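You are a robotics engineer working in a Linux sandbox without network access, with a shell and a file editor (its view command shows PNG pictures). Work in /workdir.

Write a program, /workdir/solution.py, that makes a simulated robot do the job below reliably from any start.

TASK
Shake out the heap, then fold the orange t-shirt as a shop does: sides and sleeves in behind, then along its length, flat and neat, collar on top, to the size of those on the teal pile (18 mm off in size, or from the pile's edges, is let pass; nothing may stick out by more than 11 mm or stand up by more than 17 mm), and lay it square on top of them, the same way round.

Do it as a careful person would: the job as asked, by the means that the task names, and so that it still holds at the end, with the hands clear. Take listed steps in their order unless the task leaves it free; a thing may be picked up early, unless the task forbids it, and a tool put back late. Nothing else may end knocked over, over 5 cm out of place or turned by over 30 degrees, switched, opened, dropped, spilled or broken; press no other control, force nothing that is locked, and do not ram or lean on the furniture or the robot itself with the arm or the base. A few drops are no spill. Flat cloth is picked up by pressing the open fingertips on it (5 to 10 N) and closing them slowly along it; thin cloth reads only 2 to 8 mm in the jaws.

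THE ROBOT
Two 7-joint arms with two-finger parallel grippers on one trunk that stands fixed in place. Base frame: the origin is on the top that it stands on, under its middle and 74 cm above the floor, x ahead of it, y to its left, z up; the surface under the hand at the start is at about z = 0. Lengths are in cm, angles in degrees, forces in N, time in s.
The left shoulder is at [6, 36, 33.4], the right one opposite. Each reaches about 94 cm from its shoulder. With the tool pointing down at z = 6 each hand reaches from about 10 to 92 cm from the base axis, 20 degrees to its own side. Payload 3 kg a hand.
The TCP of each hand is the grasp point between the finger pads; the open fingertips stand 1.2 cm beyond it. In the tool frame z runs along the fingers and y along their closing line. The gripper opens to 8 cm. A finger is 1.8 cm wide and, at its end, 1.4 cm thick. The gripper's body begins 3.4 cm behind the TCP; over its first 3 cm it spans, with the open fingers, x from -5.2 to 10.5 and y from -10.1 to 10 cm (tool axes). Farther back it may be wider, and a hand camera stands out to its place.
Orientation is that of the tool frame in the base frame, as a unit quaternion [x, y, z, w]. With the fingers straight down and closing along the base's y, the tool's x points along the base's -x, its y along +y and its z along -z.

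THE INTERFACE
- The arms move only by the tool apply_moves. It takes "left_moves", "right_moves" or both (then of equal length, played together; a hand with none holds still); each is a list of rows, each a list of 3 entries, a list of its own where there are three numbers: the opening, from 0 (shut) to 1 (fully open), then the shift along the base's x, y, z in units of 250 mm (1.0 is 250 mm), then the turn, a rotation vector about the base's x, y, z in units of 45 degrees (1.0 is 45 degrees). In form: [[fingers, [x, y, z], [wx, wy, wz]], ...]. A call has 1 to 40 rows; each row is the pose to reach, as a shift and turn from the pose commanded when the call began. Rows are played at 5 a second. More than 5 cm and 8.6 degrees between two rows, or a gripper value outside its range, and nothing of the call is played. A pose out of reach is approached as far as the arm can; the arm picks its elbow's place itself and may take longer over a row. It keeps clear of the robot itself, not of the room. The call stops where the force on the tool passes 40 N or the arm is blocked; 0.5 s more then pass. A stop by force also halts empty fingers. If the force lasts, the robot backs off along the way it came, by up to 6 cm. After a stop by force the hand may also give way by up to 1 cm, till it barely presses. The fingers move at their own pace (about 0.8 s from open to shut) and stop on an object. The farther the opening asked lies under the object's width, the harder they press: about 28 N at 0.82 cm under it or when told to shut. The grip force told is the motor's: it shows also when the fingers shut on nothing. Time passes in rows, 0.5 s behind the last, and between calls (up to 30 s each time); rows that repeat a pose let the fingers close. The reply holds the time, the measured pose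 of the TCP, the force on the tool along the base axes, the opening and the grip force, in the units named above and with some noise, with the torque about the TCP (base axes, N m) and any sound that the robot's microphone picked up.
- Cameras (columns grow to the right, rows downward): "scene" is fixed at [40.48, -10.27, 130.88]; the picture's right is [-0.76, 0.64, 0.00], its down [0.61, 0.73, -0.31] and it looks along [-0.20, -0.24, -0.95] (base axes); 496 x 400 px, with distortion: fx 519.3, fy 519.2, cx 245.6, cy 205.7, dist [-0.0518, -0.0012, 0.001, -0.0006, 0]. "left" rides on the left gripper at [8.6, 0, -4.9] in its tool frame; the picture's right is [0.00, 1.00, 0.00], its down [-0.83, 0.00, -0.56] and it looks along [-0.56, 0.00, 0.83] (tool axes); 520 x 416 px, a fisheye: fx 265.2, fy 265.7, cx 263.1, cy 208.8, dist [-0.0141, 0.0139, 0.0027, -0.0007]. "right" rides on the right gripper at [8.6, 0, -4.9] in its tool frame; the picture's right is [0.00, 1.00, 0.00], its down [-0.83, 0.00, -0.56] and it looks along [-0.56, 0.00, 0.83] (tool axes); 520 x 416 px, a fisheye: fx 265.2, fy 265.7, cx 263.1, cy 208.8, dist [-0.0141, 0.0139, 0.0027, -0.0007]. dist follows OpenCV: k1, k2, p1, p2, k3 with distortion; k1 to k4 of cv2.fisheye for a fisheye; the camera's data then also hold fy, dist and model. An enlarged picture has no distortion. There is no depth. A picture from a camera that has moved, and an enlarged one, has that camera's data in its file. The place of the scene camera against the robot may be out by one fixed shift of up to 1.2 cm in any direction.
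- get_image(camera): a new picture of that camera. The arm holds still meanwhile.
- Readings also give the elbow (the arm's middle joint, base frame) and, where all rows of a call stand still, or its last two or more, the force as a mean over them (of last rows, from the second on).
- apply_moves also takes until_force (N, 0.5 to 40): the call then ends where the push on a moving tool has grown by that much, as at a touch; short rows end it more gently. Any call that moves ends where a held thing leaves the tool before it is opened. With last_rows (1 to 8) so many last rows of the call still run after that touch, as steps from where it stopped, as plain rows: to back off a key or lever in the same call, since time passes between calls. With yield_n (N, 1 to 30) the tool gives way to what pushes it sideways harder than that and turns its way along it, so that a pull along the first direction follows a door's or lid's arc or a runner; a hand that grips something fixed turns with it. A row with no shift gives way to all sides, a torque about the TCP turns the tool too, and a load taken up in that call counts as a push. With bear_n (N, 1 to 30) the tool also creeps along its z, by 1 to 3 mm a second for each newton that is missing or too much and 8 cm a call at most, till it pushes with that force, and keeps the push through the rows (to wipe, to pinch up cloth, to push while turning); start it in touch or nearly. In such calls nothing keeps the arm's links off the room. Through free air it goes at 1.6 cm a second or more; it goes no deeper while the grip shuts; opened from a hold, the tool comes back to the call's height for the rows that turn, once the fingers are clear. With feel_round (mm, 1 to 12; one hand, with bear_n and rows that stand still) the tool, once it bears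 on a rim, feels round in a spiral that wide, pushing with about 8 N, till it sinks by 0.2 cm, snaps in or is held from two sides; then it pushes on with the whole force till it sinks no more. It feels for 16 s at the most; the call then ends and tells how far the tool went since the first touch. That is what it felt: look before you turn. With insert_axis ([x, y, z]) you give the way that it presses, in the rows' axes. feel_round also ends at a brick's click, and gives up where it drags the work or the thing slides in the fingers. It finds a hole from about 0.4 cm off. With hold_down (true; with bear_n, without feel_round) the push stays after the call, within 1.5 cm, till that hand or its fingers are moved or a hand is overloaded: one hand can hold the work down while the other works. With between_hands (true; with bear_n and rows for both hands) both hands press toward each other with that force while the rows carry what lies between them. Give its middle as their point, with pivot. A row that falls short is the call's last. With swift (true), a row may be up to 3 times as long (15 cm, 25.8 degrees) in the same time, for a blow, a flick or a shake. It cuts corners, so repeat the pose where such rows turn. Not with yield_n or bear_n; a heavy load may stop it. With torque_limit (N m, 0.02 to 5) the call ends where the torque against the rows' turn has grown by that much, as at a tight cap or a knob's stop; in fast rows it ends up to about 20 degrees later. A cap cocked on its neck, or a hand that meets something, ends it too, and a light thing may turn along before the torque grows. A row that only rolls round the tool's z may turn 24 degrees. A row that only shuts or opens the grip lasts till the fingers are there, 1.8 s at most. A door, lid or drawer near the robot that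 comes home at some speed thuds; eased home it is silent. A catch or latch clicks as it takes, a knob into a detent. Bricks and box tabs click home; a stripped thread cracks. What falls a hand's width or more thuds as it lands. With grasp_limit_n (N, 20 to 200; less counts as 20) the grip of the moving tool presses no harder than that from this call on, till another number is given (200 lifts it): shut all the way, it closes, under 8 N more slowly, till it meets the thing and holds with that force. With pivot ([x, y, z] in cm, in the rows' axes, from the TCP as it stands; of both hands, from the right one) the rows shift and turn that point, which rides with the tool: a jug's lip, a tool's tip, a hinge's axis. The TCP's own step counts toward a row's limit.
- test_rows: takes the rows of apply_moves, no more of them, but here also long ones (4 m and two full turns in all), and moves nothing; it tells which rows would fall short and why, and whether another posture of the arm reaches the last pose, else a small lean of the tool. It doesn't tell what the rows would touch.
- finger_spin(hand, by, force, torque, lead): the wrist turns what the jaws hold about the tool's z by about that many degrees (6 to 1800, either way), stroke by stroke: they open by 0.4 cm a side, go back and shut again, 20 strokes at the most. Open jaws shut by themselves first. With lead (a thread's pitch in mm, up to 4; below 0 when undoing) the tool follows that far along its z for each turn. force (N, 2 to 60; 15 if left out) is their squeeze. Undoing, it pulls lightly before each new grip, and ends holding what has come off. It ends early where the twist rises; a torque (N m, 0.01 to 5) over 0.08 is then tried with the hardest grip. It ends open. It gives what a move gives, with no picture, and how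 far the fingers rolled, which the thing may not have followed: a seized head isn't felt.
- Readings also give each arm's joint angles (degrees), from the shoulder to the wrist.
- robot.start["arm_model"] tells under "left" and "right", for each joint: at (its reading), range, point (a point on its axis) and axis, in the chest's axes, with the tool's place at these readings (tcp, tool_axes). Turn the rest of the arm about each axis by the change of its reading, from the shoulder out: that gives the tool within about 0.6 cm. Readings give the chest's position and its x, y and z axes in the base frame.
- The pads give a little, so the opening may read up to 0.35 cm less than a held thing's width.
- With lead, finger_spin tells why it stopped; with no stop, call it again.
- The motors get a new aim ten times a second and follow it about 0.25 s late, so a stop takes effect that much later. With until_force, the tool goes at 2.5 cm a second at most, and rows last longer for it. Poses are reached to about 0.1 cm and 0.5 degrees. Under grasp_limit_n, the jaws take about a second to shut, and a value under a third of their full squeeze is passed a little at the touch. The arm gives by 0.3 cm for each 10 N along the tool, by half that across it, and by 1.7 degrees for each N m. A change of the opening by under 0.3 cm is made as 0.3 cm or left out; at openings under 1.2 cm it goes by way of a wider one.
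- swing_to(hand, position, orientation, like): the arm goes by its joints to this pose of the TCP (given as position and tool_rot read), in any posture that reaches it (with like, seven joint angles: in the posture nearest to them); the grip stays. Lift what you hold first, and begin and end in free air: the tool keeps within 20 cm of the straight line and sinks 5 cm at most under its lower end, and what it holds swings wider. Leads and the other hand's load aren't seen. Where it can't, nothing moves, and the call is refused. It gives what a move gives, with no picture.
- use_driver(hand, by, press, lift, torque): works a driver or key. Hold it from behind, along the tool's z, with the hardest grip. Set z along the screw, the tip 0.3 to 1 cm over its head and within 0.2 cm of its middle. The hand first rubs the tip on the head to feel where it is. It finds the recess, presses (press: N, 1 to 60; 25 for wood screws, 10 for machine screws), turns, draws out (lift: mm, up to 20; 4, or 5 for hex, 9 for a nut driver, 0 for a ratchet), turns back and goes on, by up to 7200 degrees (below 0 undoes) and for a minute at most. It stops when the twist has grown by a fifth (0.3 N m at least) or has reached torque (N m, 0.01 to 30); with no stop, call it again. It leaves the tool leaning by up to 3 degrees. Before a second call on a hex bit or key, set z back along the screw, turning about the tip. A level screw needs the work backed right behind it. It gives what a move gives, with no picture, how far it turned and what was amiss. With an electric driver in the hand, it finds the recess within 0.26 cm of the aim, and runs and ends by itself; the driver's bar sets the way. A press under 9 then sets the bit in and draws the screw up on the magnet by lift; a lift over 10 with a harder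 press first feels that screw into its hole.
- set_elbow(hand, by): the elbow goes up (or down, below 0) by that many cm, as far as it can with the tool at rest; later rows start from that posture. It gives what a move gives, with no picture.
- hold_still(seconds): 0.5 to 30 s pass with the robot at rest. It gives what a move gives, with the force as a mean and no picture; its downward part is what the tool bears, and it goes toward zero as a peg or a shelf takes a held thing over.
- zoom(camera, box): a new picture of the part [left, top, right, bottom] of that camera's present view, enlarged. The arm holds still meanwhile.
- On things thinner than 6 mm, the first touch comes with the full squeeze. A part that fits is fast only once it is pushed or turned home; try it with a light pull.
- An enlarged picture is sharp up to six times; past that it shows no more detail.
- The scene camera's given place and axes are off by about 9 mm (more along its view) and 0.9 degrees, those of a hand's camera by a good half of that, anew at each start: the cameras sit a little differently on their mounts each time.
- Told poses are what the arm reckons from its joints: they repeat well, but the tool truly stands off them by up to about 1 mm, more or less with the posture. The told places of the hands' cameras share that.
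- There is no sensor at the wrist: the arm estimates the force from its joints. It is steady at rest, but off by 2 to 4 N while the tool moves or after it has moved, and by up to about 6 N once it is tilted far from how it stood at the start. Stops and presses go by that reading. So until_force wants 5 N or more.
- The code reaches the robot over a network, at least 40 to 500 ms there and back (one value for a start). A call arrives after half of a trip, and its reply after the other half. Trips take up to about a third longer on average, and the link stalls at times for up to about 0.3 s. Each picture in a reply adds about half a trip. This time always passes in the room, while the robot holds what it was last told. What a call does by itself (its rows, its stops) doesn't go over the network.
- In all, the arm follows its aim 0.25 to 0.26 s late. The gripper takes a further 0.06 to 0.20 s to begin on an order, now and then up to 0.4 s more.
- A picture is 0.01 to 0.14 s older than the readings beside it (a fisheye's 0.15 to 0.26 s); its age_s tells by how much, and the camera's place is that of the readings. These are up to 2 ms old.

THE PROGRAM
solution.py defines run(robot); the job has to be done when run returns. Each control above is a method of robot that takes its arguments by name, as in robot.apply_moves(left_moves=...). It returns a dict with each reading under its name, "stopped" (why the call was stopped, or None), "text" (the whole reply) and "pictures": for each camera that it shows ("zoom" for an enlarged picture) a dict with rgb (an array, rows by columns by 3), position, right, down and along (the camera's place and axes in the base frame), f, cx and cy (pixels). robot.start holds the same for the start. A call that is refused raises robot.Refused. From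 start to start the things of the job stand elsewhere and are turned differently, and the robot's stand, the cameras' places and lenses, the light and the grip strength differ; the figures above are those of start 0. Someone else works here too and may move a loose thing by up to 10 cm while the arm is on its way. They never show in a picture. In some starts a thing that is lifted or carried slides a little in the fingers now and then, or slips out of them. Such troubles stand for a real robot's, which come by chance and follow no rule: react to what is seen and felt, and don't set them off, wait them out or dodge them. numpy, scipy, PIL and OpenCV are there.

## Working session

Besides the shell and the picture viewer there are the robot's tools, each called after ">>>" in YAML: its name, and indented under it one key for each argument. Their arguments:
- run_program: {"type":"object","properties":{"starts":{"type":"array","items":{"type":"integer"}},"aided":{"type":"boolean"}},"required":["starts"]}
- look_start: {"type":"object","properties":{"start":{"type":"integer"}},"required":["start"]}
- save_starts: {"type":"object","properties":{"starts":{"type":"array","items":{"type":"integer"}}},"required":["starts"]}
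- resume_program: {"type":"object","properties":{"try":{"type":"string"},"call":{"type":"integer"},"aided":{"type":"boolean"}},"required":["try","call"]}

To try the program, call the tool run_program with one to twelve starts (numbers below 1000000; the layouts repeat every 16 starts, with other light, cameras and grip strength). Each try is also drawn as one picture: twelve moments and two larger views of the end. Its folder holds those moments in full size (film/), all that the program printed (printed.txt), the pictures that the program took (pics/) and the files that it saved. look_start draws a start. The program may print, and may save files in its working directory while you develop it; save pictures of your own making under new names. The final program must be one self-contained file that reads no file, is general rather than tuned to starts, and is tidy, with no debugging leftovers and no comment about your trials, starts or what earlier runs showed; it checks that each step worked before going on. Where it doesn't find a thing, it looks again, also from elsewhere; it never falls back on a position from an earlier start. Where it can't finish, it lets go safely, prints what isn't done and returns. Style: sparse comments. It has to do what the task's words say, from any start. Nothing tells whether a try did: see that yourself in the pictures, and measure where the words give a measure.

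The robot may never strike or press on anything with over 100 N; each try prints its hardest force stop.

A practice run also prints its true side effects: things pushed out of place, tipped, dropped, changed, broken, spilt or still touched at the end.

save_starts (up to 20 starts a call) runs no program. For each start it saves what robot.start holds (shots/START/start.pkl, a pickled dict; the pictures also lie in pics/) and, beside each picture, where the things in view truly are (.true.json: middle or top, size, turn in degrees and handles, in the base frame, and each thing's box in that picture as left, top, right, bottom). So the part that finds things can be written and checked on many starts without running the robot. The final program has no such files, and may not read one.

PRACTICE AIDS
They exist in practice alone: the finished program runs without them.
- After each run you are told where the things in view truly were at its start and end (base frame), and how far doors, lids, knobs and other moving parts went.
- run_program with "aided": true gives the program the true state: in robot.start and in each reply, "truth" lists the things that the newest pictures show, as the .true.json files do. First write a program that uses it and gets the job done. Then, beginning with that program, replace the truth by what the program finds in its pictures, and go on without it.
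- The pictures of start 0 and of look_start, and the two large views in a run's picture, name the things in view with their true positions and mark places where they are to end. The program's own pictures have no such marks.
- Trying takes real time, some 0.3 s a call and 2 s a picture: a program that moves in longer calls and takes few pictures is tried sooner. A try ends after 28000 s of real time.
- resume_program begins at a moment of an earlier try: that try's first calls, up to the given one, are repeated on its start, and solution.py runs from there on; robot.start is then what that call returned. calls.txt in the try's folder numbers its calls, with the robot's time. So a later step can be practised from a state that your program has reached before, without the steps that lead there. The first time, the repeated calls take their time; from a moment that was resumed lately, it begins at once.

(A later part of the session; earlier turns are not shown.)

View /workdir/pics/a.png

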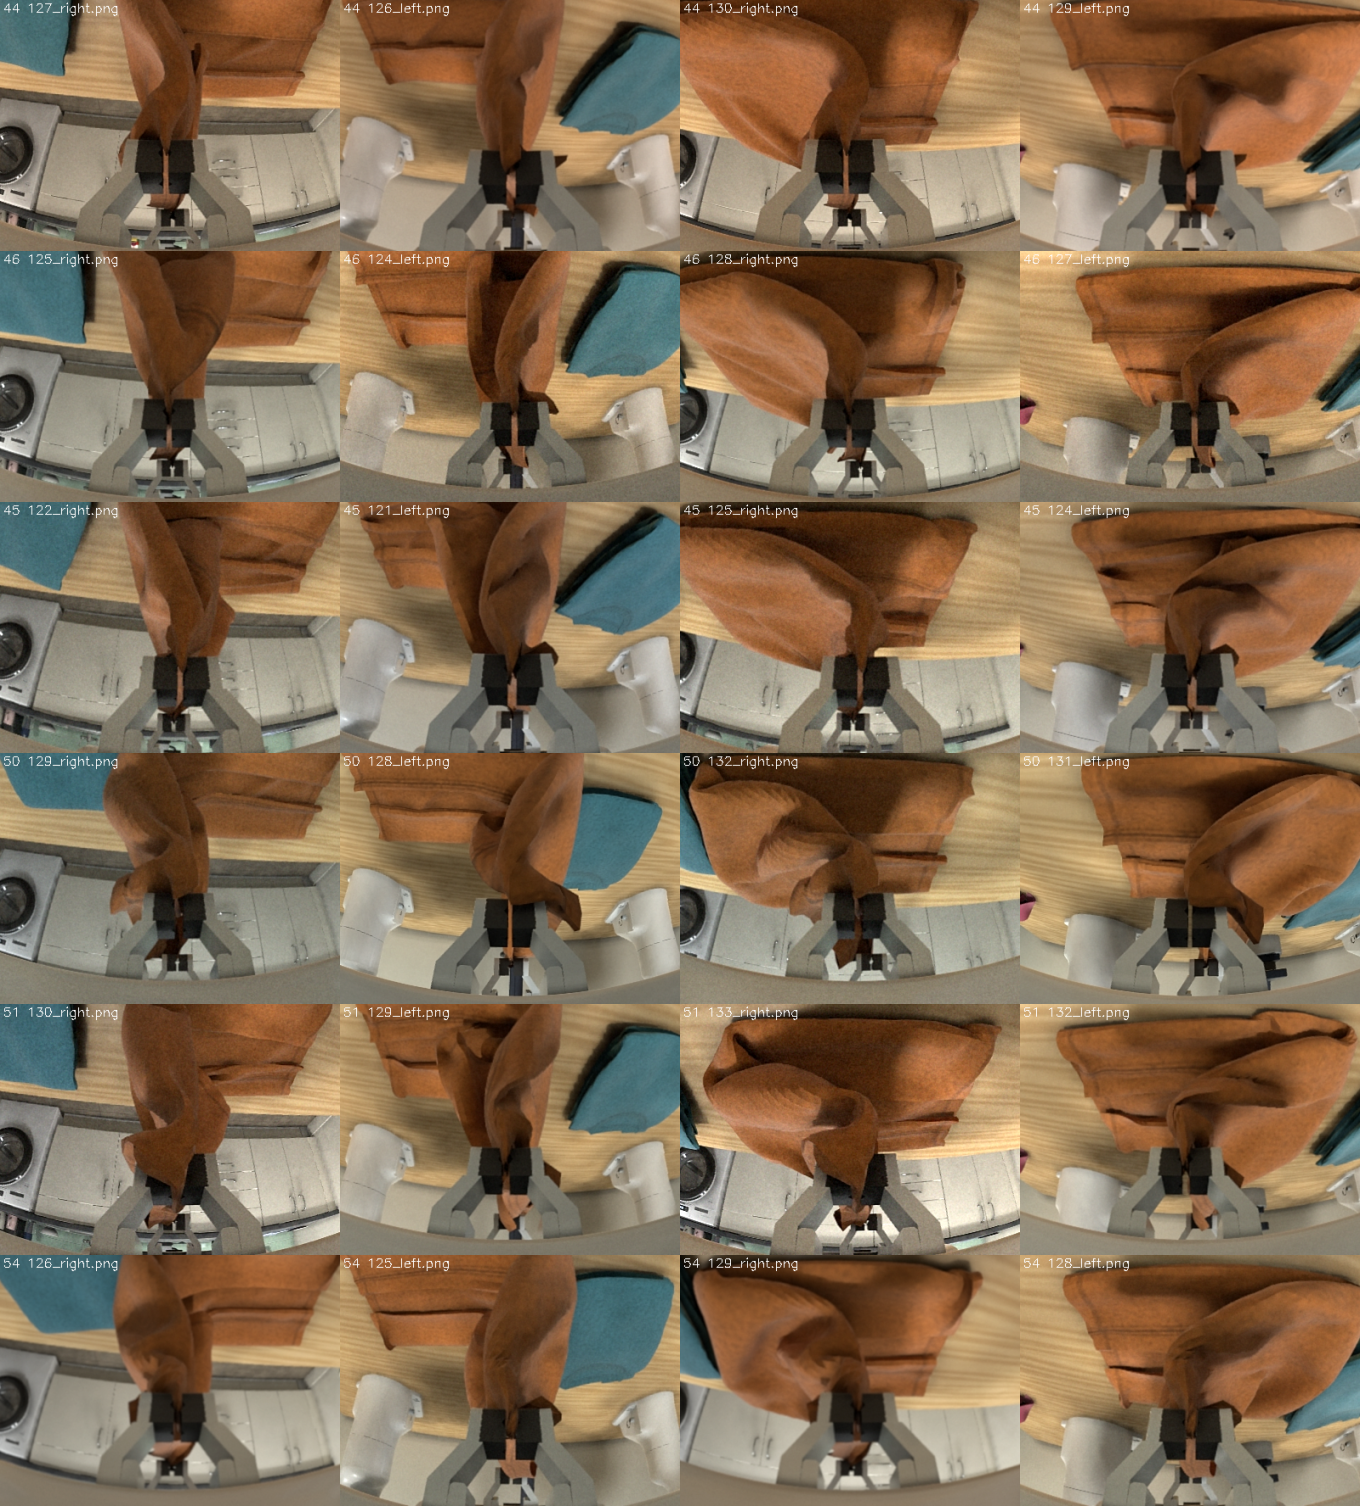

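```bash
cd /workdir/dev && wc -l base.py shape.py job.py dbg.py main.py && cat base.py
```

```text
  217 base.py
  194 shape.py
  779 job.py
   23 dbg.py
   50 main.py
 1263 total
import numpy as np
import cv2
from scipy import ndimage, optimize, stats
from scipy.spatial.transform import Rotation as Rot

HANDS = ("left", "right")
OTHER = {"left": "right", "right": "left"}
SIDE = {"left": 1, "right": -1}
SHOULDER = {"left": np.array([6.0, 36.0, 33.4]), "right": np.array([6.0, -36.0, 33.4])}
DOWN = Rot.from_quat([0, 1, 0, 0])
TIP = 1.24
WRIST_NEAR, WRIST_FAR = 25.0, 69.5
BOX = (-6.0, 66.0, -96.0, 80.0)
RES = 0.2


def unit(v):
    v = np.asarray(v, float)
    return v / max(np.linalg.norm(v), 1e-9)


def at(xy, z):
    return np.array([xy[0], xy[1], z], float)


def heading(v):
    return np.degrees(np.arctan2(v[1], v[0]))


def tool(yaw=0.0, lean=0.0, roll=0.0):
    """Fingers down, closing across `yaw`; lean swings them toward the camera's side, roll to the left."""
    return Rot.from_euler("ZXY", [yaw, roll, lean], degrees=True) * DOWN


def wrist_gap(hand, pos, rot):
    axis = rot.apply([0, 0, 1])
    v = SHOULDER[hand] - (pos - 20.7 * axis)
    along = np.sum(v * axis, -1)
    return np.hypot(np.sqrt(np.maximum(np.sum(v * v, -1) - along**2, 0)) - 8.8, along)


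def eased(hand, pos, rot, near):
    """The least lean toward or away from the shoulder that keeps the wrist in reach."""
    gap = wrist_gap(hand, pos, rot)
    if near <= gap <= WRIST_FAR:
        return rot
    out = pos - SHOULDER[hand]
    axis = unit([out[1], -out[0], 0]) * (1 if gap > WRIST_FAR else -1)
    turns = Rot.from_rotvec(np.arange(0, 80, 0.5)[:, None] * axis, degrees=True) * rot
    gaps = wrist_gap(hand, pos, turns)
    return turns[int(np.argmin(np.maximum(0, np.maximum(gaps - WRIST_FAR, near - gaps))))]


class Arms:
    def __init__(self, robot):
        self.robot = robot
        self.last = robot.start
        self.pos, self.rot, self.aim = {}, {}, {}
        self.sync()
        self.grip = {h: min(1.0, robot.start[h + "_opening"] / 8) * (robot.start[h + "_grip_force"] < 5) for h in HANDS}

    def sync(self, hands=HANDS):
        for h in hands:
            self.pos[h] = np.array(self.last[h + "_position"], float)
            self.rot[h] = Rot.from_quat(self.last[h + "_tool_rot"])
            t = self.rot[h] * DOWN.inv()
            yaw, roll, lean = t.as_euler("ZXY", degrees=True)
            low = -150 if h == "left" else -60
            self.aim.setdefault(h, np.array([(yaw - low + 90) % 360 + low - 90, lean, roll]))

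    def play(self, paths, **kw):
        n = max(len(p) for p in paths.values())
        paths = {h: list(p) + [p[-1]] * (n - len(p)) for h, p in paths.items()}
        for i in range(0, n, 40):
            args = {}
            for h, path in paths.items():
                args[h + "_moves"] = [[float(g), ((p - self.pos[h]) / 25).tolist(),
                                       ((r * self.rot[h].inv()).as_rotvec(degrees=True) / 45).tolist()]
                                      for p, r, g in path[i:i + 40]]
            self.last = self.robot.apply_moves(**args, **kw)
            for h, path in paths.items():
                p, r, g = path[i:i + 40][-1]
                self.pos[h], self.rot[h], self.grip[h] = np.array(p, float), r, g
            if self.last["stopped"] or "out of reach" in self.last["text"]:
                self.sync(paths)
                say(self.last, "SHORT", True)
                return False
        return True

    def plan(self, ways, step, turn, near):
        """ways: for each hand equally many (position, (yaw, lean), grip); None keeps a value."""
        state = {h: (self.pos[h], self.aim[h], self.grip[h]) for h in ways}
        off = {h: (self.rot[h] * eased(h, self.pos[h], tool(*self.aim[h]), near).inv()).as_rotvec() for h in ways}
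        rows = {h: [] for h in ways}
        for k in range(len(next(iter(ways.values())))):
            legs = {}
            for h in ways:
                new = (list(ways[h][k]) + [None] * 3)[:3]
                new = [a if b is None else np.array(b, float) for a, b in zip(state[h], new)]
                new[1] = np.r_[new[1], 0][:3]
                legs[h], state[h] = (state[h], new), new

            def pose(h, t):
                (p0, a0, _), (p1, a1, g) = legs[h]
                p = p0 + (p1 - p0) * t
                return p, Rot.from_rotvec(off[h] * (1 - t) * (k == 0)) * eased(h, p, tool(*(a0 + (a1 - a0) * t)), near), float(g)

            ts = np.linspace(0, 1, 33)
            cost = np.full(32, 1e-6)
            for h in ways:
                fine = [pose(h, t) for t in ts]
                cost = np.maximum(cost, [max(np.linalg.norm(b[0] - a[0]) / step, np.degrees((b[1] * a[1].inv()).magnitude()) / turn)
                                         for a, b in zip(fine, fine[1:])])
            total = np.r_[0, np.cumsum(cost)]
            n = int(np.ceil(total[-1]))
            for t in np.interp(np.arange(1, n + 1) / n * total[-1], total, ts):
                for h in ways:
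                    rows[h].append(pose(h, t))
        return rows, {h: state[h][1] for h in ways}

    def go(self, step=4.5, turn=7.5, near=WRIST_NEAR, **ways):
        rows, aim = self.plan(ways, step, turn, near)
        self.aim.update(aim)
        return self.play(rows, **({"swift": True} if step > 5 or turn > 8.6 else {}))

    def swing(self, hand, pos, aim, like):
        """Go to a pose in free air and arrive there in a given posture."""
        try:
            self.last = self.robot.swing_to(hand=hand, position=[float(v) for v in pos], orientation=tool(*aim).as_quat().tolist(), like=like)
        except self.robot.Refused:
            log("swing refused", hand)
            return self.go(**{hand: [(pos, aim)]})
        self.aim[hand] = np.r_[aim, 0][:3].astype(float)
        self.sync([hand])
        say(self.last, "swing", True)
        return not self.last["stopped"]

    def pinch(self, hands, force):
        paths = {h: [(self.pos[h], self.rot[h], self.grip[h] * k) for k in (1, 1, 0.5, 0)] for h in hands}
        if not self.play(paths, bear_n=force):
            self.play({h: [(self.pos[h], self.rot[h], 0)] * 2 for h in hands})
        self.sync(hands)


def project(pic, pts):
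    d = np.asarray(pts, float) - pic["position"]
    x, y, z = d @ pic["right"], d @ pic["down"], d @ pic["along"]
    k = pic.get("dist")
    if pic.get("model") == "fisheye":
        r = np.hypot(x, y) + 1e-9
        t = np.arctan2(r, z)
        s = t * (1 + k[0] * t**2 + k[1] * t**4 + k[2] * t**6 + k[3] * t**8) / r
        u, v, bad = x * s, y * s, t > 1.05
    else:
        bad = z < 1e-3
        z = np.where(bad, 1, z)
        u, v = x / z, y / z
    return np.where(bad[..., None], -1e4, np.stack([pic["f"] * u + pic["cx"], pic.get("fy", pic["f"]) * v + pic["cy"]], -1))


def plane(box, res, z=0.0):
    X, Y = np.meshgrid(np.arange(box[0], box[1], res), np.arange(box[2], box[3], res), indexing="ij")
    return np.stack([X, Y, np.full_like(X, z)], -1)


def sample(pic, image, pts):
    uv = project(pic, pts).astype(np.float32)
    return cv2.remap(image, uv[..., 0], uv[..., 1], cv2.INTER_LINEAR)


def ortho(pic, box, res, z=0.0):
    return sample(pic, pic["rgb"], plane(box, res, z))


def hues(pic):
    log = np.log(cv2.GaussianBlur(pic["rgb"].astype(np.float32), (0, 0), 0.8) + 3)
    return np.dstack([log[..., 0] - log[..., 1], log[..., 1] - log[..., 2], log[..., 0]])


def wood_hue(pic):
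    h = sample(pic, hues(pic), plane((-5, 50, -85, 70), 0.5)).reshape(-1, 3)
    h = h[(h[:, 2] > 3.5) & (h[:, 1] > 0.12) & (h[:, 0] > -0.1)]
    h = h[h[:, 0] < np.percentile(h[:, 0], 25) + 0.1]
    return np.median(h[:, :2], 0)


def orange(pic, wood):
    h = hues(pic)
    return np.where((h[..., 1] > wood[1] - 0.08) & (h[..., 2] > 2.3), h[..., 0] - wood[0], 0).astype(np.float32)


def biggest(mask):
    lab, n = ndimage.label(mask)
    return lab == 1 + np.argmax(np.bincount(lab.ravel())[1:]) if n else mask


def pad_marks(pic, points):
    """Where the upper inner corners of the two finger pads show, near where they are expected."""
    red = np.log(pic["rgb"][..., 0] + 8.0)
    rise_v, rise_u = [ndimage.gaussian_filter(red, 1.2, order=o) for o in ((1, 0), (0, 1))]
    top, inner = -ndimage.uniform_filter1d(rise_v, 15, 1), ndimage.uniform_filter1d(rise_u, 13, 0)
    marks = []
    for s, (u, v) in zip((-1, 1), np.round(project(pic, points)).astype(int)):
        V, U = np.mgrid[v - 36:v + 37, u - 36:u + 37]
        edges = np.array([top[V, U + 15 * s], -s * inner[V + 22, U]])
        score = np.sum(np.minimum(edges, 0.12) + 0.2 * edges, 0) - 0.05 * red[V + 14, U + 13 * s]
        marks.append([U.flat[score.argmax()], V.flat[score.argmax()]])
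    return np.array(marks, float)


def mount_error(pic, pos, rot, opening):
    """How far the hand's camera sits from its given place, in the tool's axes; None if the pads were not made out."""
    corners = pos + rot.apply([[0.57, s * (opening / 2 - 0.1), 1.19] for s in (-1, 1)])
    marks = pad_marks(pic, corners)
    fit = optimize.least_squares(lambda d: (project(pic, corners - rot.apply(d)) - marks).ravel(), np.zeros(3))
    if np.abs(fit.fun).max() < 2.5 and np.linalg.norm(fit.x) < 3.6:
        return fit.x
```

```bash
cd /workdir/dev && cat shape.py dbg.py main.py build.sh
```

```text
# ---------------------------------------------------------------- the shirt's cut
# u runs across the shirt from its middle, v down it from the line of the neck points.
HALF_CUT = np.array([[0, 1.3], [3, 1.0], [5.65, 0], [6.8, 1.0], [16, 4.5], [27.3, 11.5], [21.5, 21], [17.4, 19.6], [16.6, 47.4], [0, 47.4]])
CUT = np.vstack([HALF_CUT, HALF_CUT[-2:0:-1] * [-1, 1]])
LENGTH = 47.4
NECK, HEM = HALF_CUT[2], HALF_CUT[8]


def cut_distance():
    grid = np.zeros((1400, 1400), np.uint8)
    cv2.fillPoly(grid, [np.round((CUT[:, ::-1] + [45, 70]) * 10).astype(np.int32)], 1)
    return ((ndimage.distance_transform_edt(1 - grid) - ndimage.distance_transform_edt(grid)) / 10).astype(np.float32)


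CUT_DISTANCE = cut_distance()


def across(v):
    return np.array([-v[1], v[0]])


def toward(angle):
    return np.array([np.cos(np.radians(angle)), np.sin(np.radians(angle))])


class Lie:
    """The cut laid on the table, perhaps with one straight fold; the part with the neck stays in place."""

    def __init__(self, q):
        self.q = np.array(q, float)
        self.down = toward(q[2])
        self.side = across(self.down)
        self.axes = np.array([self.side * q[3], self.down * q[3] + self.side * q[4]])
        self.origin = self.q[:2] - np.array([0, LENGTH / 2]) @ self.axes
        self.fold = (toward(q[5]), q[6] + toward(q[5]) @ self.q[:2]) if len(q) > 5 else None
        self.miss = 1.0

    def depth(self, xy):
        return xy @ self.fold[0] - self.fold[1] if self.fold else np.full(np.shape(xy)[:-1], 99.0)

    def mirror(self, xy):
        return xy - 2 * self.depth(xy)[..., None] * self.fold[0]

    def unfolded(self, uv):
        return self.origin + np.asarray(uv, float) @ self.axes

    def place(self, uv):
        xy = self.unfolded(uv)
        return np.where(self.depth(xy)[..., None] < 0, self.mirror(xy), xy) if self.fold else xy

    def cut(self, xy):
        return (np.asarray(xy, float) - self.origin) @ np.linalg.inv(self.axes)

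    def layer(self, xy):
        return ndimage.map_coordinates(CUT_DISTANCE, ((self.cut(xy).reshape(-1, 2) + [70, 45]) * 10).T, order=1, mode="nearest")

    def bare(self, uv):
        """Whether no other part of the shirt lies over or under this point of the cut."""
        return not self.fold or self.layer(self.mirror(self.unfolded(uv)))[0] > 0

    def outside(self, xy):
        if not self.fold:
            return self.layer(xy)
        return np.maximum(np.minimum(self.layer(xy), self.layer(self.mirror(xy))), -self.depth(xy))


def fit_lie(view, folded, within=True, guesses=()):
    """The lie whose outline best matches the shirt's; `miss` is the share of area that differs."""
    pts = view.xy[view.shirt]
    near = ndimage.distance_transform_edt(~view.shirt) * RES < 14
    known = (view.shirt | view.table) & near & within

    def cells(k):
        keep = known[::k, ::k]
        return view.xy[::k, ::k][keep], view.shirt[::k, ::k][keep].astype(float), (k * RES) ** 2

    def errors(q, grid, soft):
        xy, seen, area = grid
        lie = Lie(q)
        e = (np.clip(0.5 - lie.outside(xy) / soft, 0, 1) - seen) * np.sqrt(area)
        return np.r_[e, (q[3] - 1) * 120, q[4] * 60]

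    coarse, fine = cells(10), cells(3)
    mid = pts.mean(0)
    inner = plane((-28, 28, 0, LENGTH), 2.0)[..., :2].reshape(-1, 2)
    inner = inner[Lie([LENGTH / 2, 0, 0, 1, 0]).layer(inner[:, ::-1]) < 0]
    guesses = list(guesses)
    if guesses:
        pass
    elif not folded:
        guesses = [[*(mid + s), a, 1, 0] for a in range(0, 360, 15) for s in ([0, 0], [5, 0])]
    else:
        hull = cv2.approxPolyDP(cv2.convexHull(pts.astype(np.float32)), 1.5, True)[:, 0]
        edges = sorted(zip(hull, np.roll(hull, -1, 0)), key=lambda e: -np.linalg.norm(e[0] - e[1]))
        for a, b in edges[:3]:
            t = unit(b - a)
            n = across(t) * np.sign(across(t) @ (mid - a))
            for angle in range(0, 360, 12):
                for gap in range(-6, 22, 4):
                    q = np.array([*(a + n * gap), angle, 1, 0, heading(n), -gap])
                    q[:2] += t * ((mid - Lie(q).place(inner).mean(0)) @ t)
                    if Lie(q).depth(Lie(q).origin) > -3:
                        guesses.append(q)
    guesses.sort(key=lambda q: np.sum(errors(q, coarse, 4) ** 2))
    scale = np.array([1, 1, 3, 0.03, 0.03, 3, 1])[:len(guesses[0])]

    def refine(q, grid, soft):
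        q = np.array(q, float)
        r = optimize.least_squares(lambda d: errors(q + (d - 1) * scale, grid, soft), np.ones(len(q)), diff_step=0.03, max_nfev=25)
        return r.cost, q + (r.x - 1) * scale

    _, q = min((refine(q, coarse, 4) for q in guesses[:12]), key=lambda r: r[0])
    lie = Lie(refine(q, fine, 1.2)[1])
    lie.miss = np.mean((lie.outside(fine[0]) < 0) != (fine[1] > 0)) / np.mean(fine[1])
    return lie


class View:
    """Pictures laid onto a level plane and sorted into shirt, pile, table and unknown."""

    def __init__(self, shots, z=0.4):
        P = plane(BOX, RES, z)
        self.xy = P[..., :2]
        best = np.full(P.shape[:2], np.inf)
        hue = np.zeros(P.shape, np.float32)
        for pic, wood in shots:
            h = sample(pic, hues(pic), P)
            far = np.linalg.norm(P - pic["position"], axis=2) ** 2 / pic["position"][2] / pic["f"]
            h[..., :2] -= wood
            use = (sample(pic, np.ones(pic["rgb"].shape[:2], np.float32), P) > 0.999) & (h[..., 2] > 2.3)
            far = np.where((h[..., 1] < -0.13) & (h[..., 0] > -0.3), far * 100, far)
            use &= far < best
            hue[use], best[use] = h[use], far[use]
        seen = np.isfinite(best)
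        warm = seen & (hue[..., 1] > -0.1)
        self.shirt = ndimage.binary_fill_holes(biggest(ndimage.binary_opening(warm & (hue[..., 0] > 0.15), iterations=2)))
        self.table = warm & (np.abs(hue[..., 0]) < 0.15) & ~self.shirt
        self.pile = ndimage.binary_fill_holes(biggest(ndimage.binary_opening(seen & (hue[..., 0] < -0.3), iterations=2)))

    def area(self):
        return self.shirt.sum() * RES**2


def neckline(pic, neck, down, z):
    """How well the deep seam of a front collar shows below about this middle of the neck, from 0 to 1; only one half of it is looked at."""
    res = 0.08
    U, V = np.mgrid[-9.4:3.4:res, -1.2:11:res]
    u = np.linspace(-6.2, 0, 90)
    best = 0
    for turn in range(-12, 13, 4):
        d = toward(heading(down) + turn)
        xy = neck + U[..., None] * across(d) + V[..., None] * d
        grey = ndimage.gaussian_filter(np.log(sample(pic, pic["rgb"], np.dstack([xy, np.full_like(U, z)])).sum(2) + 10.0), 1.6)
        for bend in (0.75, 0.87, 1, 1.12):
            arc = np.round(np.c_[u + 6.2, 5.7 - 6.1 * bend * np.abs(u / 6.8) ** 2.2] / res).astype(int)
            parts = []
            for part in np.split(arc, 6):
                mean = np.mean([grey[i:i + 80, j:j + 80] for i, j in part], 0)
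                step = np.round(across(unit(part[-1] - part[0])) * 6).astype(int)
                beside = np.minimum(np.roll(mean, step, (0, 1)), np.roll(mean, -step, (0, 1)))
                parts.append(ndimage.maximum_filter(beside - mean, 3)[8:-8, 8:-8])
            best = max(best, np.minimum(np.array(parts) / 0.06, 1).mean(0).max())
    return best


def relief(a, b, centre, z):
    """Places about a centre and their heights, from two pictures taken side by side."""
    res = 0.06
    P = plane((centre[0] - 17, centre[0] + 17, centre[1] - 17, centre[1] + 17), res, z)

    def texture(pic):
        g = np.log(sample(pic, pic["rgb"], P).sum(2, dtype=np.float32) + 10)
        g = cv2.GaussianBlur(g, (0, 0), 0.7) - cv2.GaussianBlur(g, (0, 0), 6)
        return np.clip(128 + 45 * g / (np.sqrt(cv2.GaussianBlur(g * g, (0, 0), 8)) + 0.004), 0, 255).astype(np.uint8)

    matcher = cv2.DISOpticalFlow_create(cv2.DISOPTICAL_FLOW_PRESET_MEDIUM)
    matcher.setFinestScale(0)
    matcher.setPatchSize(12)
    base = (b["position"] - a["position"])[:2]
    shift = -res * matcher.calc(texture(a), texture(b), None)[..., ::-1] @ unit(base)
    heights = z + (a["position"][2] - z) * shift / (np.linalg.norm(base) + shift)
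    return P[::4, ::4, :2], ndimage.median_filter(heights[::4, ::4], 7)


def rim(pts, centre, along):
    """How far an outline lies from a centre, mostly and at most, on its four sides: ahead, left, behind, right."""
    sides = []
    for d in (along, across(along), -along, -across(along)):
        out, run = (pts - centre) @ d, (pts - centre) @ across(d)
        far = [out[np.abs(run - b) < 0.5].max() for b in np.linspace(*np.percentile(run, [8, 92]), 30)]
        sides.append((np.median(far), out.max()))
    return np.array(sides).T + RES / 2

import pickle, time
T0 = time.time()
LOG = open("log.txt", "w")
def log(*a):
    print(*[np.round(x, 1).tolist() if isinstance(x, np.ndarray) else round(float(x), 2) if isinstance(x, (float, np.floating)) else x for x in a], file=LOG, flush=True)
def say(r, tag="", loud=False):
    extra = [l for l in r["text"].split("\n") if not l.startswith(("left_", "right_", "time_s", "chest", "left joints", "right joints"))]
    log(tag, "real %.0f sim %.1f" % (time.time() - T0, r["time_s"]), "L", np.array(r["left_position"]), r["left_opening"], np.array(r["left_force"]), "R", np.array(r["right_position"]), r["right_opening"], np.array(r["right_force"]), (r["stopped"] or "")[:70])
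    if tag == "SHORT": log("    text", " | ".join(l for l in extra if "reach" in l or "stop" in l)[:400])
    if loud: log("    joints", r["left_joint angles"], r["right_joint angles"])
def truth(r, show=True):
    for t in r.get("truth", []) if not isinstance(r.get("truth"), dict) else r["truth"].get("things", []):
        if "orange" in t["name"]:
            c = np.array(t["own_corners"] + [t["neck"]])
            if show: log("   truth", c, "open", t["lies_open"], "top", t["top_z"])
            return t
PILE_AT = [(32.2,-9.6),(32.4,-6.4),(28.8,-6.2),(33.7,-15.7),(31.5,-8.3),(32,-5.3),(32.5,-4.5),(33.7,-8.3),(29.1,-6.9),(27.8,-6.1),(29.6,-9.3),(30.3,-5.4),(31,-14.9),(32.9,-14.5),(35.1,-14.7),(32.2,-14.9)]
def layout(robot):
    T = robot.start.get("truth", [])
    T = T.get("things", []) if isinstance(T, dict) else T
    c = max([t["centre"] for t in T if "teal" in t["name"]] or [[0, 0, 0]], key=lambda c: c[2])
    return int(np.argmin(np.linalg.norm(np.array(PILE_AT) - c[:2], axis=1)))


class Late(Exception):
    pass


def press(job, force, hold):
    arms, along = job.arms, job.along
    for side, a in ((1, 8), (1, 0.5), (-1, 0.5), (-1, 8)):
        xy = job.centre + along * a + side * (job.width / 2 - 1.6) * across(along)
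        job.go(left=[(at(xy, PILE_TOP + 7.5), (heading(along) - 90, 0), 0.32)])
        arms.play({"left": [(at(xy, z), arms.rot["left"], 0.32) for z in np.arange(PILE_TOP + 6.5, PILE_TOP + 1.5, -0.5)]}, until_force=force)
        say(arms.last, "press")
        if hold:
            job.robot.hold_still(seconds=hold)
        arms.sync(["left"])
        job.go(left=[(at(xy, PILE_TOP + 7.5),)])


def run(robot):
    k = layout(robot)
    log("layout", k)
    job = Job(robot)
    look = job.look

    def limited(*a):
        if job.arms.last["time_s"] > 470:
            raise Late()
        return look(*a)
    job.look = limited
    try:
        flaws = job.work()
        log("RESULT", flaws)
        print(flaws)
        if job.arms.last["time_s"] < 400 and job.truth["top_z"] > 6:
            if k not in (9, 13):
                press(job, (10, 22)[k % 2], 2 * (k % 4 > 1))
                log("RESULT2", job.flaws())
            if k in (9, 13):
                job.spread(*job.any_grip(job.look()))
                job.look()
    except (Setback, Late) as e:
        print("setback", e)
        log("SETBACK", e)
        for h in HANDS:
            job.picture(h)
    except Exception:
        import traceback
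        print("CRASH")
        log(traceback.format_exc())
#!/bin/bash
cd /workdir/dev; cat base.py shape.py dbg.py job.py ${1:-main.py} > ../solution.py; python -m pyflakes ../solution.py 2>/dev/null; python -m py_compile ../solution.py
```

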